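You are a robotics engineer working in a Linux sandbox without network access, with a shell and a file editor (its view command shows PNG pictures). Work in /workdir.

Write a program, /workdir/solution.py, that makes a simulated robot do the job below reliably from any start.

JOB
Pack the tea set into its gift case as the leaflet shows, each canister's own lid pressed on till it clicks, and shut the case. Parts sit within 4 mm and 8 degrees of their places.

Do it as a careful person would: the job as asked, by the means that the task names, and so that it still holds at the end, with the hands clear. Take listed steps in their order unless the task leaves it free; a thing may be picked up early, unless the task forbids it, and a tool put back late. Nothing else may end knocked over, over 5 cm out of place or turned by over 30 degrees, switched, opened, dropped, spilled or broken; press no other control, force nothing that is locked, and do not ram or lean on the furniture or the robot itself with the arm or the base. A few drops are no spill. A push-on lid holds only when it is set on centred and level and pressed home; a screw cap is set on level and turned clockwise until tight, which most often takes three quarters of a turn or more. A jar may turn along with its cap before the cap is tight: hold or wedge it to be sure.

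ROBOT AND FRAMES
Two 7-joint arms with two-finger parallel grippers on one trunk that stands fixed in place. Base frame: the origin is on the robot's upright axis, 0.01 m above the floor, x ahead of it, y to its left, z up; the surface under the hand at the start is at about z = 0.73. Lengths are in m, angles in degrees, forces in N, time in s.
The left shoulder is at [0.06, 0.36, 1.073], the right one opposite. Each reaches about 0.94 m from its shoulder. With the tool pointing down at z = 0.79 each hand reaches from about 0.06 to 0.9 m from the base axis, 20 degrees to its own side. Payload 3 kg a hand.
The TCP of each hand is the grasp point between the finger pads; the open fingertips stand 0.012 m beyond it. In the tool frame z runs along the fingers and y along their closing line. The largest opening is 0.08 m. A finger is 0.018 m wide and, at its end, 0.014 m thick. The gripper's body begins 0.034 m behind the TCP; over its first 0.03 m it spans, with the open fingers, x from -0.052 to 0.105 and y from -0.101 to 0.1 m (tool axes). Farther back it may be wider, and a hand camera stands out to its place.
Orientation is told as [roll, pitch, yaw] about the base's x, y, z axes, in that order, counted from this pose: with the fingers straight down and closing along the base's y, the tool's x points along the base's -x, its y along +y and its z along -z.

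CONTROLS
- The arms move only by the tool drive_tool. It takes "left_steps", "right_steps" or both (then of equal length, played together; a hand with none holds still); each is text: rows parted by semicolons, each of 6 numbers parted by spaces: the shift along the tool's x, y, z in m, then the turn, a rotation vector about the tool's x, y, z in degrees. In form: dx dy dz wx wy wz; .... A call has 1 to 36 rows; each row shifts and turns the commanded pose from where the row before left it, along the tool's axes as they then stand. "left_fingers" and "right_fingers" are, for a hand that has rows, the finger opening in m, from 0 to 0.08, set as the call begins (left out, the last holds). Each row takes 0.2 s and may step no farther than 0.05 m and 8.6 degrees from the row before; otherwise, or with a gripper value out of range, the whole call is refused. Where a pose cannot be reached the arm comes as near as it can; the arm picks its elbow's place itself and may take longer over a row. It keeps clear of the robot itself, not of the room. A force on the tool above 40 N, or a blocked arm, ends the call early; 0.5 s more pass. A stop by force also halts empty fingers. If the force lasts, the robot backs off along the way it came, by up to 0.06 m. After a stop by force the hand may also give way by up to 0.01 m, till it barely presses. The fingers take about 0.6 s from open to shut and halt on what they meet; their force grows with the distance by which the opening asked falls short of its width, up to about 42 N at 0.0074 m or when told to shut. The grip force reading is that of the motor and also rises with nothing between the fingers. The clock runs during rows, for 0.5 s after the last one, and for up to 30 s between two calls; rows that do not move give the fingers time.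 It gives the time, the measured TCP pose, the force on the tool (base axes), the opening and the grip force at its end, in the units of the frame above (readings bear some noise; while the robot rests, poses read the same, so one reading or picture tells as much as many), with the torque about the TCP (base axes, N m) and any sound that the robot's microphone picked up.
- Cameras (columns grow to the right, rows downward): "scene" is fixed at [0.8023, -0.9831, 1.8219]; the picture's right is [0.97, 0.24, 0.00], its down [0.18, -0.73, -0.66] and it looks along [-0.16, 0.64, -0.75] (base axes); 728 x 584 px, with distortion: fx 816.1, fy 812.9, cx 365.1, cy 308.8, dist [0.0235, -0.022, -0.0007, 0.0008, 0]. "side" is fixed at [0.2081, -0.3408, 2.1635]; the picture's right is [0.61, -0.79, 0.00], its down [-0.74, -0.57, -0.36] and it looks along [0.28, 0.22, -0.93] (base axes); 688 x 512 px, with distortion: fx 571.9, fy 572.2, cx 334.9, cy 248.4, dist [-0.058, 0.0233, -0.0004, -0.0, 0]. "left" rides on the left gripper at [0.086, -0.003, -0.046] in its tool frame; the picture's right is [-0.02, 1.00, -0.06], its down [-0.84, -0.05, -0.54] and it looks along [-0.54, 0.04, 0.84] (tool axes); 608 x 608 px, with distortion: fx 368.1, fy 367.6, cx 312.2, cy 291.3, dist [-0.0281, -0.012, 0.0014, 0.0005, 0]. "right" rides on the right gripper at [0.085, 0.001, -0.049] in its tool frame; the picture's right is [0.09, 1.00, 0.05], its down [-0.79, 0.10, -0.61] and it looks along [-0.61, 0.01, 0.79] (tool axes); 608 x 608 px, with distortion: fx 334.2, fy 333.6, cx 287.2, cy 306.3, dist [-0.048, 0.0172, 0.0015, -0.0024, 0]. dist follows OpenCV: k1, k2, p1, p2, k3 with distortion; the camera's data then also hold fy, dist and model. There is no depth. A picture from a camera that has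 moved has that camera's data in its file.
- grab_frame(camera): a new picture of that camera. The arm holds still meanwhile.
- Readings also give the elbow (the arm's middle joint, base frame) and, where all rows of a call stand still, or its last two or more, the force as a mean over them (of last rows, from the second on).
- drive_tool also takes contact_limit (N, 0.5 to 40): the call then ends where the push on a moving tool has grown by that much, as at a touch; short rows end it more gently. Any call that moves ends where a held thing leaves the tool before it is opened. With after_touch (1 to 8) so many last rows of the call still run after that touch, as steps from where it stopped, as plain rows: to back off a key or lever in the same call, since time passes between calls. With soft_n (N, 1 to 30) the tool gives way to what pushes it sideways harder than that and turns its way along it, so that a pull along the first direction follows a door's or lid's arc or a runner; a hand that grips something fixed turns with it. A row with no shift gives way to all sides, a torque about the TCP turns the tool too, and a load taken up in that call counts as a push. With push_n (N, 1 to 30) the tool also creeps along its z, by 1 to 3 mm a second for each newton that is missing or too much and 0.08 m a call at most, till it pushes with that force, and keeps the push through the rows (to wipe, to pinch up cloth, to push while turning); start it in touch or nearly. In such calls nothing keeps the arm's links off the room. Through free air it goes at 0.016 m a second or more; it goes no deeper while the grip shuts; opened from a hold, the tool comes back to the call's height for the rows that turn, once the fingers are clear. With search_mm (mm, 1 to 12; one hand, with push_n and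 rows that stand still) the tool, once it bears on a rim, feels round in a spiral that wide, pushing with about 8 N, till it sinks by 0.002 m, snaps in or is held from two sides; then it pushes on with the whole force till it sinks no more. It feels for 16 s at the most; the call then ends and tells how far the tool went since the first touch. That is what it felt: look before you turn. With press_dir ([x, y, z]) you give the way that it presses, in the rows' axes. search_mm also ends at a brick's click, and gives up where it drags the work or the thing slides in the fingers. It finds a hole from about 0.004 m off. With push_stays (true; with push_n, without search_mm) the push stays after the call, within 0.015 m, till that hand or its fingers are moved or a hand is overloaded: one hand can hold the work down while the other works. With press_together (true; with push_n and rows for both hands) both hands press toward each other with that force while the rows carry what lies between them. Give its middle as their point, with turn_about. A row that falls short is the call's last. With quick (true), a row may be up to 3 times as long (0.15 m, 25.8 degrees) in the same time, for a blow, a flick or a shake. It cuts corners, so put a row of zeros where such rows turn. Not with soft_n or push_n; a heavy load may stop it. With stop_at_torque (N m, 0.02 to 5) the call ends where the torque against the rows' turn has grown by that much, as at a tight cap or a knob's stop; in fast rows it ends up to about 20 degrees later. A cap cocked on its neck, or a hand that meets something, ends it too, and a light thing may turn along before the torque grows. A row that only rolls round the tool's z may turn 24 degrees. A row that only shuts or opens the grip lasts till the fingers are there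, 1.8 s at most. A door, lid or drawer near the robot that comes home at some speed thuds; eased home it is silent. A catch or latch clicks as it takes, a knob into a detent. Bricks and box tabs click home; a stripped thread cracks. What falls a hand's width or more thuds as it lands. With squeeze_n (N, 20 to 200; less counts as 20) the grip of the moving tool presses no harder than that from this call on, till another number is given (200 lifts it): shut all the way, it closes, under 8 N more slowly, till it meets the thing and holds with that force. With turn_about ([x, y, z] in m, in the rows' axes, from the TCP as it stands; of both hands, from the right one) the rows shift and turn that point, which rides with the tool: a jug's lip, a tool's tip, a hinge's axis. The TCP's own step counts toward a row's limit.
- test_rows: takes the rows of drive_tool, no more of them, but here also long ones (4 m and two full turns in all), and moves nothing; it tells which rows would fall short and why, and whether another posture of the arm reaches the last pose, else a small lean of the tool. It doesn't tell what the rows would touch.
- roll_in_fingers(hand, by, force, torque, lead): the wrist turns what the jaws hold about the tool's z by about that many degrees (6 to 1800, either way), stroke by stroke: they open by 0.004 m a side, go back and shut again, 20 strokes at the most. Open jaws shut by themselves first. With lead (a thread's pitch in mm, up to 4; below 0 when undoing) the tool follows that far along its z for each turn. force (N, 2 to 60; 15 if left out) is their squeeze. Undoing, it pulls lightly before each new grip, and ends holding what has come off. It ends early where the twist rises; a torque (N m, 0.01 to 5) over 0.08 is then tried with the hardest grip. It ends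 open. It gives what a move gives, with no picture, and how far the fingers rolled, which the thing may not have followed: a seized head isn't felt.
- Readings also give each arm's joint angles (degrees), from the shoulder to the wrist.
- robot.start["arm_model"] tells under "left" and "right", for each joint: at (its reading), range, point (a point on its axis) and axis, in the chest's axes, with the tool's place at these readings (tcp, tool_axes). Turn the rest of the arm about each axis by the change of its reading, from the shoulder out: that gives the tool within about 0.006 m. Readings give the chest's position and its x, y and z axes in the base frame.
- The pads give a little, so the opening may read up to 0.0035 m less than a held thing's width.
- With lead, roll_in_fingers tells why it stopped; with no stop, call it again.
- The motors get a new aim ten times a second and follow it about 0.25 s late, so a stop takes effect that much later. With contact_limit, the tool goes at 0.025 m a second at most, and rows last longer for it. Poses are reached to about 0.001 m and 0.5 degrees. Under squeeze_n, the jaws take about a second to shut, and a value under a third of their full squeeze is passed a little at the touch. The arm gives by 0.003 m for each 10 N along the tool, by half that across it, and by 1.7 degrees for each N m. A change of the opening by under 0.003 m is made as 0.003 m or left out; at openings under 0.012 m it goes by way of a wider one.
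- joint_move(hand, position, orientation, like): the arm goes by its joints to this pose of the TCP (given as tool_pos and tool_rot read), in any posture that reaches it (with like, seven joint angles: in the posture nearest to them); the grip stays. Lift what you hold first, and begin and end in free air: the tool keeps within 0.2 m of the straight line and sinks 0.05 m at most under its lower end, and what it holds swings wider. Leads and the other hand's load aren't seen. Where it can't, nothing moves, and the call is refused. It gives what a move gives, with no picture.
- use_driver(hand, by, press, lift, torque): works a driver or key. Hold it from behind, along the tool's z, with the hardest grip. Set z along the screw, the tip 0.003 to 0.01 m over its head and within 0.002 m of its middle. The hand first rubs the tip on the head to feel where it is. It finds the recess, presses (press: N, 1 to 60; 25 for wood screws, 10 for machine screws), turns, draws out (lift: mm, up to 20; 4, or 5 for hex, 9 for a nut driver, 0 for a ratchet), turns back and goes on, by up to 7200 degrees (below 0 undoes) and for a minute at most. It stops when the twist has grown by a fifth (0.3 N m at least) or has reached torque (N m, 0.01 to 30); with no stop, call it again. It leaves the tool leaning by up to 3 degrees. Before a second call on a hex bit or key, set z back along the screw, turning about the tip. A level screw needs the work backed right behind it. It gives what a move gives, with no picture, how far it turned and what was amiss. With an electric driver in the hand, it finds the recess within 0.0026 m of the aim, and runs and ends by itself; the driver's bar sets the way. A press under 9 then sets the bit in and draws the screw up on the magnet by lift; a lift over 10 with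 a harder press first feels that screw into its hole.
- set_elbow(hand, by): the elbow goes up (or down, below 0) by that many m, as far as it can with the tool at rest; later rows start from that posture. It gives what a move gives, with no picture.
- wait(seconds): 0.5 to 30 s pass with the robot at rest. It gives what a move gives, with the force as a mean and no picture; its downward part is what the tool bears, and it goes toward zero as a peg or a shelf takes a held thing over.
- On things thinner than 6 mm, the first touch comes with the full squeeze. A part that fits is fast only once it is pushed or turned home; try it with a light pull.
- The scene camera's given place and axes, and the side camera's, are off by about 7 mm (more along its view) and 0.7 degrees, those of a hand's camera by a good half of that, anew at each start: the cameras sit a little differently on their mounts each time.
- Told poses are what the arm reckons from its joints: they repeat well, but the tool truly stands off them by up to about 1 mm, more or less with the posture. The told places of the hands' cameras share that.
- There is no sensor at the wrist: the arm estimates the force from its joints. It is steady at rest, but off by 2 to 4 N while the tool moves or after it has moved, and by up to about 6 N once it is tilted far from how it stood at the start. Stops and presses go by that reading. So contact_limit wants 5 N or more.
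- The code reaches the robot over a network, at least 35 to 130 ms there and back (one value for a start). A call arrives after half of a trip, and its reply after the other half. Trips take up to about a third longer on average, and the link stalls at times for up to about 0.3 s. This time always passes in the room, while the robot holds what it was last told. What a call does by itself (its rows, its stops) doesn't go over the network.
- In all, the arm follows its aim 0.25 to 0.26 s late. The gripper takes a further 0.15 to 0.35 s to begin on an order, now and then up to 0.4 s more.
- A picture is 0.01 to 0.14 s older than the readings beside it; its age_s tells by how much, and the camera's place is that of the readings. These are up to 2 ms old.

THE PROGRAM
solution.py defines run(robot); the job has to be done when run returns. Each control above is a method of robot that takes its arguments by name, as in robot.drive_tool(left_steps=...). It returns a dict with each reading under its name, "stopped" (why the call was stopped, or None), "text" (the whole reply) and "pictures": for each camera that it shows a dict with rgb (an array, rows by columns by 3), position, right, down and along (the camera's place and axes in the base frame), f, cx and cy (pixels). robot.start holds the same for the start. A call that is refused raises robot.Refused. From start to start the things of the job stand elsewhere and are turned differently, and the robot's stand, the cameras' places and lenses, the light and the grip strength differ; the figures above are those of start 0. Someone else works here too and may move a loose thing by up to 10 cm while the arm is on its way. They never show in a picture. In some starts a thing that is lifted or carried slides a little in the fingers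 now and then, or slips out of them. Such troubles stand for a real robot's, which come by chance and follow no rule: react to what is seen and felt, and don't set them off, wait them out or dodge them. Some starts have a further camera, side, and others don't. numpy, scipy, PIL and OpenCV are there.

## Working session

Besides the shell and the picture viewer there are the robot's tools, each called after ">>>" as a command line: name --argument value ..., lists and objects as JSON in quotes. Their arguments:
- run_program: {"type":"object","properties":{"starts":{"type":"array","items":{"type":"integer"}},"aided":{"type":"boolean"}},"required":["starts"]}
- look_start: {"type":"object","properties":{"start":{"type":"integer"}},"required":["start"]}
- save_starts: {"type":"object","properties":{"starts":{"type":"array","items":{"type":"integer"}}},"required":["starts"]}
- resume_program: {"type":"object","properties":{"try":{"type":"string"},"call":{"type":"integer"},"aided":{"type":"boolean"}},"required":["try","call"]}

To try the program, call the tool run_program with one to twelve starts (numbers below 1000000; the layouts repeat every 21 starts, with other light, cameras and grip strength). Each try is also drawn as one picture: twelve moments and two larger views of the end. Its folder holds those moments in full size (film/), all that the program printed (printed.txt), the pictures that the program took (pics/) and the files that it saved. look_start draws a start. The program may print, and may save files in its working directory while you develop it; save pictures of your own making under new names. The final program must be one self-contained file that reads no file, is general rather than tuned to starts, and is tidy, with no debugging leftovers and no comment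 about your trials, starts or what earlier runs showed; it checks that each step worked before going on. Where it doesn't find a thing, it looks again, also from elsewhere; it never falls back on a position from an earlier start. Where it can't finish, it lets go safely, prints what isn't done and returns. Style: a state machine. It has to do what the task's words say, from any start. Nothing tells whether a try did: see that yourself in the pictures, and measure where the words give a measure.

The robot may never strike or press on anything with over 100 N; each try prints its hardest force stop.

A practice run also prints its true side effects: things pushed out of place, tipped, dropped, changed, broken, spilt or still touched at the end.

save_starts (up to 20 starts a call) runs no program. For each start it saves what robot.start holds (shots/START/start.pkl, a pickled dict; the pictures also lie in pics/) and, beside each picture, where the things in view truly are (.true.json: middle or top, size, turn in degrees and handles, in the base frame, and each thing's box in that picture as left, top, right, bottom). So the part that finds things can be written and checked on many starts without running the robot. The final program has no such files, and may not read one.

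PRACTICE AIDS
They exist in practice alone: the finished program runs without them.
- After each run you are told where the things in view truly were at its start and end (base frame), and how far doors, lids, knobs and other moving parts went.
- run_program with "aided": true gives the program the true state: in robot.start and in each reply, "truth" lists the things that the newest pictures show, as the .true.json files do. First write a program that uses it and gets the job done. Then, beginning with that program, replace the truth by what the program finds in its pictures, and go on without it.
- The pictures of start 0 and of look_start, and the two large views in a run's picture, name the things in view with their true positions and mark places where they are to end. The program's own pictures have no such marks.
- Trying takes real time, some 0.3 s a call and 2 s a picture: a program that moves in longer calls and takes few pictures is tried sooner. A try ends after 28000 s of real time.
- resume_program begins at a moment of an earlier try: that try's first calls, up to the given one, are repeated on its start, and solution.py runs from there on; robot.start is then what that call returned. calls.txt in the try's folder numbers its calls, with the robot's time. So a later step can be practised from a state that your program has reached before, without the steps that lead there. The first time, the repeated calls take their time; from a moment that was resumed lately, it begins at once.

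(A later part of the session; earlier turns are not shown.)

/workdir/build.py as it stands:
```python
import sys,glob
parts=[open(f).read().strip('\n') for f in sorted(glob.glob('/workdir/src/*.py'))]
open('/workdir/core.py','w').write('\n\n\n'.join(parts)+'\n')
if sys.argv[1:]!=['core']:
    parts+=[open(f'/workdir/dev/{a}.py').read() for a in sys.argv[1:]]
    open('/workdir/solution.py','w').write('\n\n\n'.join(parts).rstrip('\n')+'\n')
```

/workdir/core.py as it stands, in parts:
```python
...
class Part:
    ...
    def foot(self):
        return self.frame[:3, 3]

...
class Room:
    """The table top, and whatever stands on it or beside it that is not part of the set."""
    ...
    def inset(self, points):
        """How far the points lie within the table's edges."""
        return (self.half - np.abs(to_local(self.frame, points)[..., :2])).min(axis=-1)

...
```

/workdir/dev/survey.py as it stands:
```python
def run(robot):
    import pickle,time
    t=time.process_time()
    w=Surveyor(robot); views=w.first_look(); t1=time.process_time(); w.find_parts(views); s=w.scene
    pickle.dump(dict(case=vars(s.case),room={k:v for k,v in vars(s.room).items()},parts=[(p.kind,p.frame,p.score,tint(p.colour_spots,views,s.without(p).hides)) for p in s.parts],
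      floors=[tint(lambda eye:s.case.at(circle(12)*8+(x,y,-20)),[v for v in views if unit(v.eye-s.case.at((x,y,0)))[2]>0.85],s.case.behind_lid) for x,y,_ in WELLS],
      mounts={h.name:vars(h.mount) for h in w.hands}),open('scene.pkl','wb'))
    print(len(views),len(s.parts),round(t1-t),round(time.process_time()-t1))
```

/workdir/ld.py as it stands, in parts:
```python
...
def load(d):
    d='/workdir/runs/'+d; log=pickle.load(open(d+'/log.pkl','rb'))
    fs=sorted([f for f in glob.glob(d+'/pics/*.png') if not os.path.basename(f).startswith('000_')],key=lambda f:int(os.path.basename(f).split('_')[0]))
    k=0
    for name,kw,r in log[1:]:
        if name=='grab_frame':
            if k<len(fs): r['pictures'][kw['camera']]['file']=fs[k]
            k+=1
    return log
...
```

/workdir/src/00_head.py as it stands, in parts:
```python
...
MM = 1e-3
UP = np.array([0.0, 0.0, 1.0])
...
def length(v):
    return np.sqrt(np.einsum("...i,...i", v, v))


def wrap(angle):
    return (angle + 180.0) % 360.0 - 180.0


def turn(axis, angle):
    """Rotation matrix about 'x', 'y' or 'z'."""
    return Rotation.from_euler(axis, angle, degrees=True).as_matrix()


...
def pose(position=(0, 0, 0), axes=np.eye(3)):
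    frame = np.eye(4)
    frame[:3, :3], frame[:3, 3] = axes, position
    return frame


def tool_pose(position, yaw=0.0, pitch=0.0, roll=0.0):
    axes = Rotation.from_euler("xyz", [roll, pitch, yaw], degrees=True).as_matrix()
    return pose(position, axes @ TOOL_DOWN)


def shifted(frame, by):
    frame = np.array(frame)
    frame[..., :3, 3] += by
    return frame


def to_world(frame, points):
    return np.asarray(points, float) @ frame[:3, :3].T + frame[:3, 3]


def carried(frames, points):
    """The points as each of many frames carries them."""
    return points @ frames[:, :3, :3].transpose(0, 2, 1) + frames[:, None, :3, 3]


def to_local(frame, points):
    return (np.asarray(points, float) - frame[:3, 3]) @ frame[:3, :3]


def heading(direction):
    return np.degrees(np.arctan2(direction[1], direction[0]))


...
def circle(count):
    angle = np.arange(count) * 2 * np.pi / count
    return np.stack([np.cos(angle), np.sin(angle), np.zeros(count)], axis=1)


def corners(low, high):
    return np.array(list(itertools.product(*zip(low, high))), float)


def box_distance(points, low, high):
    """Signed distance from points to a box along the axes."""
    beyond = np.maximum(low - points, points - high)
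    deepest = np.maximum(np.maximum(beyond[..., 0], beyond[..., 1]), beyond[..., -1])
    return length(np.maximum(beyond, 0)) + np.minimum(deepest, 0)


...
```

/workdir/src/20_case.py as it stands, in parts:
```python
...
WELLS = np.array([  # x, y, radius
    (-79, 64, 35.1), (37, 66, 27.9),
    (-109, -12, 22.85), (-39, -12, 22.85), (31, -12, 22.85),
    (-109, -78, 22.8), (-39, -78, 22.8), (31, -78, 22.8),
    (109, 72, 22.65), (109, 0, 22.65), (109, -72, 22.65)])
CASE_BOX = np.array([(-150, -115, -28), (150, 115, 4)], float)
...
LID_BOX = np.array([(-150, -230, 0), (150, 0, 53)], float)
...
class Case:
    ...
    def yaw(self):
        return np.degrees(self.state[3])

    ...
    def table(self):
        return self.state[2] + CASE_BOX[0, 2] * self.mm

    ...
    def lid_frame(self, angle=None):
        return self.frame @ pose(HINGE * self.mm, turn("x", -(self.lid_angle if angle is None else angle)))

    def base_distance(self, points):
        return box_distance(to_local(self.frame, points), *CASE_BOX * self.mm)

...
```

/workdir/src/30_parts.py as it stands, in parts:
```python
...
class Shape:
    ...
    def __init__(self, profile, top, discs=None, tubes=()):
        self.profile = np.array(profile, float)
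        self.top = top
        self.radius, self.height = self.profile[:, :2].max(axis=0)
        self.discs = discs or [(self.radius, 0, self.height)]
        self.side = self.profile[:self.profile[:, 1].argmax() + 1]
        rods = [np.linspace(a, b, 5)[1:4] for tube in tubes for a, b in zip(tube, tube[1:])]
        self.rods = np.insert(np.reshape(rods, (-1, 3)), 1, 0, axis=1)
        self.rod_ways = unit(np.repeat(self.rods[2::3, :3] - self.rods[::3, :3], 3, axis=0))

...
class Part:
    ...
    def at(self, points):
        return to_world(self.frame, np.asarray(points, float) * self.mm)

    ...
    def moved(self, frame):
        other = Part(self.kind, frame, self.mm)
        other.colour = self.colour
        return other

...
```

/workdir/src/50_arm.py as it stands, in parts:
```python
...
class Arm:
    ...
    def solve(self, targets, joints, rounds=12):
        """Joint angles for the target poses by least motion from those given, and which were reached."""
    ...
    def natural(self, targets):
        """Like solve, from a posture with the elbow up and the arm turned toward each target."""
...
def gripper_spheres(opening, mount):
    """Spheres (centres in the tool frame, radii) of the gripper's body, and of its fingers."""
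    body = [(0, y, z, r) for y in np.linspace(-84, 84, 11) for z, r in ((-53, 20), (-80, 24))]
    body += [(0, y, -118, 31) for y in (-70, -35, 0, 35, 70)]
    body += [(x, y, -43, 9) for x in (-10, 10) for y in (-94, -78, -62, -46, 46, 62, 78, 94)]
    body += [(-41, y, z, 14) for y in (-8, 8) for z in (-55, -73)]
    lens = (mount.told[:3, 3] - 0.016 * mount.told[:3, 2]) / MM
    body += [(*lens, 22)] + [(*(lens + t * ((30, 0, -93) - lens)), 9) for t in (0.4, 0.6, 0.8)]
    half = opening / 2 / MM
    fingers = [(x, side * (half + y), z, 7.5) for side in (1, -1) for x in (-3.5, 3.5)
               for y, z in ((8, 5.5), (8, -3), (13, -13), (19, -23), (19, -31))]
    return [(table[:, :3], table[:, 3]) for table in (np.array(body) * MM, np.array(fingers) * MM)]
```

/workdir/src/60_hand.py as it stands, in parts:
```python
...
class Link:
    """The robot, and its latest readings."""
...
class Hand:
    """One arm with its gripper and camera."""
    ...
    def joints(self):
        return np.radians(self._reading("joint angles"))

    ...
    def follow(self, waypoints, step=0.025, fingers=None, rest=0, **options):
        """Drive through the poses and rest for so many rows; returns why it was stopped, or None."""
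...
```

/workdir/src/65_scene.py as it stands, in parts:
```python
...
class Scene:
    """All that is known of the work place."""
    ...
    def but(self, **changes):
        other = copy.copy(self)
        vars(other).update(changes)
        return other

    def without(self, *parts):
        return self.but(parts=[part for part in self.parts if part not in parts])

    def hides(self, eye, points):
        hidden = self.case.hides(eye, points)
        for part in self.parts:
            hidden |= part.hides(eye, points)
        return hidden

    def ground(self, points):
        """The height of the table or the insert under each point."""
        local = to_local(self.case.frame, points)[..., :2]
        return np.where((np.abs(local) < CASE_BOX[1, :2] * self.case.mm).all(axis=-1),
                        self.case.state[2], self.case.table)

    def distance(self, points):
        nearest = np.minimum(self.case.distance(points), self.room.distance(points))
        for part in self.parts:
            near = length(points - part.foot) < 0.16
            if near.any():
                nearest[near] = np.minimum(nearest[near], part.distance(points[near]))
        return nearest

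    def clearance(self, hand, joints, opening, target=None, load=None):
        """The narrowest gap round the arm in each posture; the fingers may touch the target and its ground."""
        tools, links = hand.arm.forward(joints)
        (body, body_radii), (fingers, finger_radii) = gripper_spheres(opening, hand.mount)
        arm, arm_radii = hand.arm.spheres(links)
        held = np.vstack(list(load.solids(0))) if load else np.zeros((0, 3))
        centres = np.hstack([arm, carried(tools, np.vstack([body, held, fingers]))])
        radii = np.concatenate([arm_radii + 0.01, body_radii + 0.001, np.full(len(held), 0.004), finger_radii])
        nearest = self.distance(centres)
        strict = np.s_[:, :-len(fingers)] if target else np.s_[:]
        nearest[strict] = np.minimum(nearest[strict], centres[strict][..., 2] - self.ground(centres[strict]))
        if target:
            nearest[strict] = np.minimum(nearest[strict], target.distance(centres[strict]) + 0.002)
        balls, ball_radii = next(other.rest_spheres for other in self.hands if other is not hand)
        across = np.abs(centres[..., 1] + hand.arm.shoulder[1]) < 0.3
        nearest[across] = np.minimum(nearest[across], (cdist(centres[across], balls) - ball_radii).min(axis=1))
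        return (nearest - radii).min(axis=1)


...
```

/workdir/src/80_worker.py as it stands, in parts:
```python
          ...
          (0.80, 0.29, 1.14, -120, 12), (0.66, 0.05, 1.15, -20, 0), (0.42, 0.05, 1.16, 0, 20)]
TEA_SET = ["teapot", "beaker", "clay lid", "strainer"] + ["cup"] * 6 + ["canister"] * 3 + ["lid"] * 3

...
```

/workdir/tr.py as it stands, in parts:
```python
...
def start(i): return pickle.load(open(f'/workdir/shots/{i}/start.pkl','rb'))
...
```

```bash
cd /workdir && cat > src/70_plan.py <<'E'
# ---------------------------------------------------------------- planning grips

# For each kind: the height above its foot that the fingertips come down to, and its width there.
GRIPS = {"teapot": (20, 66), "clay lid": (14, 13), "beaker": (33, 53), "strainer": (19, 56),
         "cup": (26, 48), "canister": (29, 44), "lid": (3, 44)}
YAWS = np.arange(0, 360, 10)
PITCHES = np.array([0, 12, -12, 24, -24, 34, 43, 50])
PAD_HALF, PAD_MIDDLE = 9 * MM, 3 * MM


class Stance:
    """How a hand comes at a piece of work: its poses from the work outward, and its posture at the last."""

    def __init__(self, hand, poses, joints, cost):
        self.hand, self.poses, self.joints, self.cost = hand, list(poses), joints, cost


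def cheapest(stances):
    return min((stance for stance in stances if np.isfinite(stance.cost)), key=lambda s: s.cost, default=None)


def pads_at(point, yaw, pitch):
    """The tool pose that has the middle of the pads at the point."""
    tool = tool_pose(point, yaw, pitch)
    return shifted(tool, -PAD_MIDDLE * tool[:3, 2])


def width(part):
    return GRIPS[part.kind][1] * part.mm


def grip_poses(part, pitches):
    """Tool poses that grip a standing part, by pitch and then by yaw."""
    leans = np.radians(np.abs(pitches))
    heights = GRIPS[part.kind][0] * part.mm + PAD_HALF * (np.cos(leans) + np.sin(leans))
    grips = np.array([pads_at(UP * height, 0, pitch) for height, pitch in zip(heights, pitches)])
    return (turned_about_axis(part.frame) @ grips[:, None]).reshape(-1, 4, 4)


def turned_about_axis(frame):
    return np.array([frame @ pose(axes=axes) for axes in turn("z", YAWS[:, None])])


def trace(arm, ways):
    """Postures along each of many ways of poses, and which of the ways the arm can follow."""
    postures = np.zeros(ways.shape[:2] + (7,))
    able = (length(ways[..., :3, 3] - 0.2 * ways[..., :3, 2] - arm.shoulder) < 0.82).all(axis=1)
    for k in range(ways.shape[1]):
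        if able.any():
            postures[able, k], able[able.copy()] = (arm.solve(ways[able, k], postures[able, k - 1]) if k
                                                    else arm.natural(ways[able, 0]))
    return postures, able


def effort(arm, postures, tools, gaps):
    """A cost for working in these postures; infinite where the hand has no room."""
    slack = arm.slack(postures.reshape(-1, 7)).reshape(postures.shape[:2]).min(axis=1)
    lean = np.degrees(np.arccos(np.clip(-tools[:, 2, 2], -1, 1)))
    return np.where(gaps > 0.001, 0.025 * lean + 2 * np.exp(-gaps / 0.005) + np.exp(-slack / 8)
                    + length(tools[:, :3, 3] - arm.shoulder) + 0.05 * np.abs(postures[:, 0, [2, 4, 6]]).sum(axis=1),
                    np.inf)


def stances(scene, hand, part, poses, play):
    """A stance for each tool pose at the part, with the fingers open by so much beyond its width."""
    rise, back = (0.07, 0.015) if scene.case.base_distance(part.foot * (1, 1, 0) + UP * scene.case.state[2]) < 0 \
        else (0.015, 0.065)
    ways = np.stack([shifted(poses, UP * up - away * poses[:, :3, 2]) for up, away in (
        (0, 0), (rise / 2, 0), (rise, 0), (rise, back / 2), (rise, back))], axis=1)
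    postures, able = trace(hand.arm, ways)
    gaps = np.where(able, 1.0, 0.0)
    for k in (0, 4, 2, 1 if rise > back else 3):
        left = gaps > 0.001
        if left.any():
            found = scene.clearance(hand, postures[left, k], min(0.08, width(part) + play), target=part)
            gaps[left] = np.minimum(gaps[left], found)
    costs = effort(hand.arm, postures, poses, np.maximum(gaps, 0))
    return [Stance(hand, way[::2], joints[-1], cost) for way, joints, cost in zip(ways, postures, costs)]


PICK_PLAY, RELEASE_PLAY = 0.014, 0.006


def pick_stances(scene, hand, part):
    return stances(scene.without(part), hand, part, grip_poses(part, PITCHES), PICK_PLAY)


def plan_pick(scene, part):
    """The best way to take the part from the table; None if there is none."""
    return cheapest(stance for hand in scene.hands for stance in pick_stances(scene, hand, part))


def plan_transfer(scene, part, seated):
    """The best way to take the part such that the same grip can seat it; None if there is none."""
    found = []
    for hand in scene.hands:
        picks = np.reshape(pick_stances(scene, hand, part), (len(PITCHES), -1))
        rows = [k for k, row in enumerate(picks) if abs(PITCHES[k]) <= 24 and cheapest(row)]
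        if rows:
            puts = stances(scene.without(part), hand, seated, grip_poses(seated, PITCHES[rows]), RELEASE_PLAY)
            costs = np.reshape([put.cost for put in puts], (len(rows), -1))
            if part.kind != "teapot":
                costs[:] = costs.min(axis=1, keepdims=True)
            for pick, cost in zip(picks[rows].ravel(), costs.ravel()):
                pick.cost += cost
                found.append(pick)
    return cheapest(found)


# ---------------------------------------------------------------- planning for the case

WELL_DEPTH = 20
# The leaflet's steps: the kind of part, its wells, and the height of its foot above their floor.
LEAFLET = [("beaker", [1], 0), ("teapot", [0], 0), ("strainer", [1], 36), ("clay lid", [0], 41),
           ("cup", [2, 3, 4, 5, 6, 7], 0), ("canister", [8, 9, 10], 0), ("lid", [8, 9, 10], 47.5)]
WEBS = [(2, 3), (3, 4), (5, 6), (6, 7), (2, 5), (3, 6), (4, 7), (8, 9), (9, 10)]
TAB_GRIP = np.array([0, -245, 21])


class Seat:
    """A place in the case, and the part that has been put there."""

    def __init__(self, kind, well, height):
        self.kind, self.well = kind, well
        self.spot = np.array([*WELLS[well, :2], height - WELL_DEPTH])
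        self.colour = None
        self.part = None

    def ideal(self, case):
        """The part as it is to sit."""
        part = Part(self.kind, case.frame @ pose(self.spot * case.mm), case.mm)
        part.colour = self.colour
        return part


def can_fill(scene, seats, seat):
    """Whether a hand can fill the seat from above when all seats before it are filled."""
    packed = scene.but(parts=[other.ideal(scene.case) for other in seats[:seats.index(seat)]])
    part = seat.ideal(scene.case)
    poses = grip_poses(part, PITCHES[:1])
    return any(stance.cost < 2.6 for hand in sorted(scene.hands, key=lambda h: length(h.arm.shoulder - part.foot))
               for stance in stances(packed, hand, part, poses, RELEASE_PLAY))


def plan_shutting(scene):
    """The best way to lower the lid by its tab.

    Its poses: clear of the shut lid, along the lid's arc from shut to open, and clear of the open lid.
    """
    case = scene.case
    angles = np.linspace(0.3, case.lid_angle, 13)
    tabs = [to_world(case.lid_frame(angle), TAB_GRIP * case.mm) for angle in angles]
    ways = np.array([[pads_at(tab, case.yaw + 90 * flip, -flip * lean)
                      for tab, lean in zip(tabs, np.linspace(last, first, len(tabs)))]
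                     for flip in (1, -1) for last in (15, 30) for first in (0, 20, 40, -25)])
    clear = shifted(ways[:, [0, -1]], -0.04 * ways[:, [0, -1], :3, 2].transpose(1, 0, 2))
    ways = np.concatenate([clear[:, :1], ways, clear[:, 1:]], axis=1)
    found = []
    for hand in scene.hands:
        postures, able = trace(hand.arm, ways)
        if able.any():
            gaps = []
            for k, angle in enumerate(np.pad(angles, 1, "edge")):
                lowered = case.moved(case.frame)
                lowered.lid_angle = angle
                gaps.append(scene.but(case=lowered).clearance(hand, postures[able, k], None))
            costs = effort(hand.arm, postures[able], ways[able, -1], np.maximum(0, np.min(gaps, axis=0)))
            found += map(Stance, itertools.repeat(hand), ways[able], postures[able, -1], costs)
    return cheapest(found)


def plan_drag(scene, seats, frames):
    """The best way to draw the case through these frames, by the foam between two empty wells.

    Its poses: clear above the end, from the end back to the start, and clear above the start.
    """
    case, filled = scene.case, {seat.well for seat in seats if seat.part}
    grips = np.array([pads_at(np.append(WELLS[[a, b], :2].mean(axis=0) * case.mm, -5 * MM + 0.06 * MM * abs(pitch)),
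                              heading(WELLS[a] - WELLS[b]) + flip, pitch)
                      for a, b in WEBS if not filled & {a, b} for flip in (90, -90) for pitch in (0, 20, 35)])
    if not len(grips):
        return None
    ways = frames[None, ::-1] @ grips[:, None]
    ways = np.concatenate([shifted(ways[:, :1], 0.06 * UP), ways, shifted(ways[:, -1:], 0.06 * UP)], axis=1)
    found = []
    for hand in scene.hands:
        postures, able = trace(hand.arm, ways)
        gaps = np.where(able, 1.0, 0.0)
        for k, frame in enumerate([frames[-1], *frames[::-1], frames[0]]):
            left = gaps > 0.001
            if left.any():
                gaps[left] = np.minimum(gaps[left], scene.with_case_at(frame).clearance(hand, postures[left, k], None))
        costs = effort(hand.arm, postures, ways[:, 0], np.maximum(gaps, 0)) + 5 * length(grips[:, :2, 3])
        found += map(Stance, itertools.repeat(hand), ways, postures[:, -1], costs)
    return cheapest(found)


def case_tracks(scene):
    """Ways along which the case can slide without meeting the room, as frames, with a cost for each."""
    case, room = scene.case, scene.room
    moves = np.array(list(itertools.product(np.arange(-0.36, 0.13, 0.04), np.arange(-0.28, 0.29, 0.04),
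                                            range(-165, 181, 15), (0.0, 0.5))))
    moves = moves[(moves[:, 3] == 0) | (moves[:, 2] != 0)]
    share, wait = np.linspace(0, 1, 13), moves[:, 3:]
    frames = np.tile(case.frame, (len(moves), len(share), 1, 1))
    frames[..., :2, 3] += np.minimum(1, share / (1 - wait))[..., None] * moves[:, None, :2]
    yaws = case.yaw + np.maximum(0, (share - wait) / (1 - wait)) * moves[:, 2:3]
    frames[..., :3, :3] = turn("z", yaws.reshape(-1, 1)).reshape(frames[..., :3, :3].shape)
    base = corners(*CASE_BOX)[1::2] * case.mm
    lid = to_local(case.frame, to_world(case.lid_frame(), corners(*LID_BOX)[1::2] * case.mm))
    outline = np.unique(np.vstack([np.linspace(a, b, 5) for face in (base, lid)
                                   for a, b in face[[(0, 1), (1, 3), (3, 2), (2, 0)], :]]).round(5), axis=0)
    points = carried(frames.reshape(-1, 4, 4), outline)
    gaps = np.minimum(room.distance(points), room.inset(points)).min(axis=1).reshape(len(moves), -1)
    free = (gaps > np.minimum(0.015, gaps[:, :1] - 0.003)).all(axis=1) & (gaps[:, -1] > 0.02)
    return frames[free], (4 * length(moves[:, :2]) + np.abs(moves[:, 2]) / 60 + 0.4 * moves[:, 3])[free]


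def swept_parts(case, tracks, parts):
    """For each track, which of the parts the case would run into."""
    feet = np.reshape([part.foot for part in parts], (-1, 3))
    local = (feet - tracks[..., None, :3, 3]) @ tracks[..., :3, :3] / case.mm
    gaps = box_distance(local[..., :2], CASE_BOX[0, :2], CASE_BOX[1, :2] + (0, 62))
    needed = np.minimum([part.shape.span + 10 for part in parts], gaps[:, :1] - 1)
    return (gaps < needed).any(axis=1)


def plan_case_move(scene, seats):
    """Where the case has to go so that all that is left can be reached.

    Returns its track and the parts to be cleared away first, or None if no move helps.
    """
    loose = [part for part in scene.parts if not part.packed]
    bare = scene.without(*loose)
    stuck = [part for part in loose if not plan_pick(bare, part)]
    away = bare.with_case_at(shifted(scene.case.frame, (5, 0, 0)))
    freeable = {part: stance.cost for part in stuck for stance in [plan_pick(away, part)] if stance}

    def within_reach(part):
        return lambda trial: any(stance.cost < freeable[part] + 0.7
                                 for hand in trial.hands for stance in pick_stances(trial, hand, part))

    needs = [within_reach(part) for part in freeable] + [plan_shutting]
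    needs += [lambda trial, seat=seat: can_fill(trial, seats, seat) for seat in seats if not seat.part]

    def serves(trial):
        for need in needs:
            if not need(trial):
                needs.insert(0, needs.pop(needs.index(need)))
                return False
        return True

    if serves(bare):
        return None
    tracks, costs = case_tracks(scene)
    swept = swept_parts(scene.case, tracks, loose)
    wells = carried(tracks[:, -1], WELLS * (1, 1, 0) * scene.case.mm)
    reach = np.min([length((wells - hand.arm.shoulder)[..., :2]) for hand in scene.hands], axis=0).max(axis=1)
    hopeful = (reach < 0.78) & ~swept[:, [part in stuck for part in loose]].any(axis=1)
    costs = costs + 0.6 * swept.sum(axis=1)
    for k in sorted(np.flatnonzero(hopeful), key=costs.item):
        trial = bare.with_case_at(tracks[k, -1])
        if serves(trial) and plan_drag(scene.without(*set(loose) - set(stuck)), seats, tracks[k]):
            return tracks[k], [part for part, hit in zip(loose, swept[k])
                               if hit or not (part in stuck or plan_pick(trial, part))]
    return None
E
python3 - <<'E'
s=open('/workdir/src/65_scene.py').read()
s=s.replace('''    def hides(self''','''    def with_case_at(self, frame):
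        """The scene as it would be with the case, and all in it, moved."""
        motion = frame @ np.linalg.inv(self.case.frame)
        return self.but(case=self.case.moved(frame),
                        parts=[part.moved(motion @ part.frame) if part.packed else part for part in self.parts])

    def hides(self''')
s=s.replace('''        """The narrowest gap round the arm in each posture; the fingers may touch the target and its ground."""''','''        """The narrowest gap round the arm in each posture.

        The fingers may touch the target and the ground by it; with no opening given, they are left out.
        """''')
open('/workdir/src/65_scene.py','w').write(s)
s=open('/workdir/src/50_arm.py').read()
s=s.replace('''    half = opening / 2 / MM
    fingers = [(x, side * (half + y), z, 7.5) for side in (1, -1) for x in (-3.5, 3.5)
               for y, z in ((8, 5.5), (8, -3), (13, -13), (19, -23), (19, -31))]
    return [(table[:, :3], table[:, 3]) for table in (np.array(body) * MM, np.array(fingers) * MM)]''','''    fingers = [(x, side * (opening / 2 / MM + y), z, 7.5) for side in (1, -1) for x in (-3.5, 3.5)
               for y, z in ((8, 5.5), (8, -3), (13, -13), (19, -23), (19, -31)) if opening is not None]
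    return [(table[:, :3], table[:, 3]) for table in (np.array(body) * MM, np.reshape(fingers, (-1, 4)) * MM)]''')
open('/workdir/src/50_arm.py','w').write(s)
s=open('/workdir/src/30_parts.py').read()
s=s.replace('''        self.rod_ways =''','''        self.span = max([self.radius, *(np.abs(self.rods[:, 0]) + self.rods[:, 3])])
        self.rod_ways =''')
open('/workdir/src/30_parts.py','w').write(s)
E
cat > sc.py <<'E'
from ld import *
import time
class FakeRobot:
    def __init__(s,st): s.start=st
    def grab_frame(s,camera): return s.start
def scene_of(i):
    d=[d for d in sorted(glob.glob(f'/workdir/runs/01[0-2]_start{i}'))][-1]
    S=pickle.load(open(d+'/scene.pkl','rb')); st=pickle.load(open(d+'/log.pkl','rb'))[0][2]
    link=Link(FakeRobot(st)); H=[Hand(link,n) for n in('left','right')]
    for h in H: vars(h.mount).update(S['mounts'][h.name])
    case=Case([0,0,0],0); vars(case).update(S['case']); room=Room.__new__(Room); vars(room).update(S['room'])
    P=[]
    for k,f,sc,t in S['parts']:
        p=Part(k,f,case.mm); p.score=sc; p.tint=t; P.append(p)
    s=Scene(H,case,room,P); s.truth=st['truth']; s.floors=S['floors']; s.dir=os.path.basename(d)
    return s
def draw(s,extra=(),mark=(),text=''):
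    im=cv2.applyColorMap((s.room.heights/0.4*255).astype(np.uint8),cv2.COLORMAP_TURBO)
    px=lambda X:((X[...,:2]-Room.LOW)/Room.STEP)[...,::-1].round().astype(np.int32)
    cv2.polylines(im,[px(to_world(s.room.frame,np.array([(1,1,0),(1,-1,0),(-1,-1,0),(-1,1,0)])*[*s.room.half,0]))],True,(255,255,255))
    for c,col in [(s.case,(255,255,255))]+[(c,(0,255,0)) for c in extra]:
        cv2.polylines(im,[px(c.at([(150,115,0),(150,y,0),(-150,y,0),(-150,115,0)])) for y in(-115,170)],True,col)
    for p in s.parts: cv2.circle(im,px(p.foot).tolist(),5,dict(mark).get(p,(255,255,255)),-1 if p in dict(mark) else 1)
    im=np.ascontiguousarray(im[::-1,::-1][20:,30:370]); cv2.putText(im,text,(3,14),0,.5,(255,255,255),1)
    return im
E
python3 build.py survey rec; cat > t1.py <<'E'
from sc import *
s=scene_of(11); seats=[Seat(k,w,h) for k,ws,h in LEAFLET for w in ws]
t=time.time(); print([(p.kind,(lambda x:x and round(x.cost,1))(plan_pick(s,p))) for p in s.parts],time.time()-t)
t=time.time(); print([can_fill(s,seats,x) for x in seats],time.time()-t)
t=time.time(); x=plan_shutting(s.but(parts=[])); print(x and (x.cost,x.hand.name,to_local(s.case.frame,x.poses[0][:3,3]),to_local(s.case.frame,x.poses[1][:3,3])),time.time()-t)
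E
python3 t1.py
```

```text
[('lid', np.float64(0.9)), ('lid', np.float64(1.1)), ('lid', np.float64(1.2)), ('canister', np.float64(0.8)), ('canister', np.float64(0.7)), ('strainer', np.float64(1.5)), ('canister', np.float64(2.9)), ('beaker', np.float64(1.1)), ('clay lid', np.float64(0.6)), ('cup', None), ('cup', np.float64(1.0)), ('cup', np.float64(0.6)), ('cup', np.float64(1.7)), ('cup', np.float64(1.4)), ('teapot', np.float64(0.8)), ('cup', np.float64(2.2))] 1.517338752746582
[True, True, True, True, True, True, True, True, True, True, True, True, True, True, True, True] 0.24224591255187988
(np.float64(0.6236600878145312), 'left', array([ 0.    , -0.1531,  0.0645]), array([ 0.    , -0.1331,  0.0298])) 0.03088068962097168
```

```bash
cd /workdir && python3 - <<'E'
s=open('/workdir/src/70_plan.py').read()
s=s.replace('''    clear = shifted(ways[:, [0, -1]], -0.04 * ways[:, [0, -1], :3, 2].transpose(1, 0, 2))
''','''    ends = ways[:, [0, -1]]
    clear = shifted(ends, -0.04 * ends[..., :3, 2])
''')
open('/workdir/src/70_plan.py','w').write(s)
E
cat > feas.py <<'E'
from sc import *
import sys
for i in map(int,sys.argv[1:]):
    s=scene_of(i); seats=[Seat(k,w,h) for k,ws,h in LEAFLET for w in ws]; bare=s.but(parts=[]); t=time.time()
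    stuck=[p for p in s.parts if not plan_pick(bare,p)]; away=bare.with_case_at(shifted(s.case.frame,(5,0,0)))
    never=[p for p in stuck if not plan_pick(away,p)]
    r=plan_case_move(s,seats); mark=[(p,(0,255,255)) for p in stuck]+[(p,(0,0,255)) for p in never]
    txt=f'{i}: stuck {len(stuck)} never {[(p.kind,p.foot[:2].round(2).tolist()) for p in never]} seats {sum(not can_fill(bare,seats,x) for x in seats)} shut {bool(plan_shutting(bare))}'
    if r: txt+=f' move {(r[0][-1]-s.case.frame)[:2,3].round(2)} {wrap(heading(r[0][-1][:,0])-s.case.yaw):.0f} clear {len(r[1])}'; mark+=[(p,(0,255,0)) for p in r[1]]
    print(txt,'%.0fs'%(time.time()-t),flush=True)
    cv2.imwrite(f'view/f{i:02d}.png',draw(s,[s.case.moved(r[0][-1])] if r else [],mark,str(i)))
E
python3 build.py survey rec
```

```text
(no output)
```

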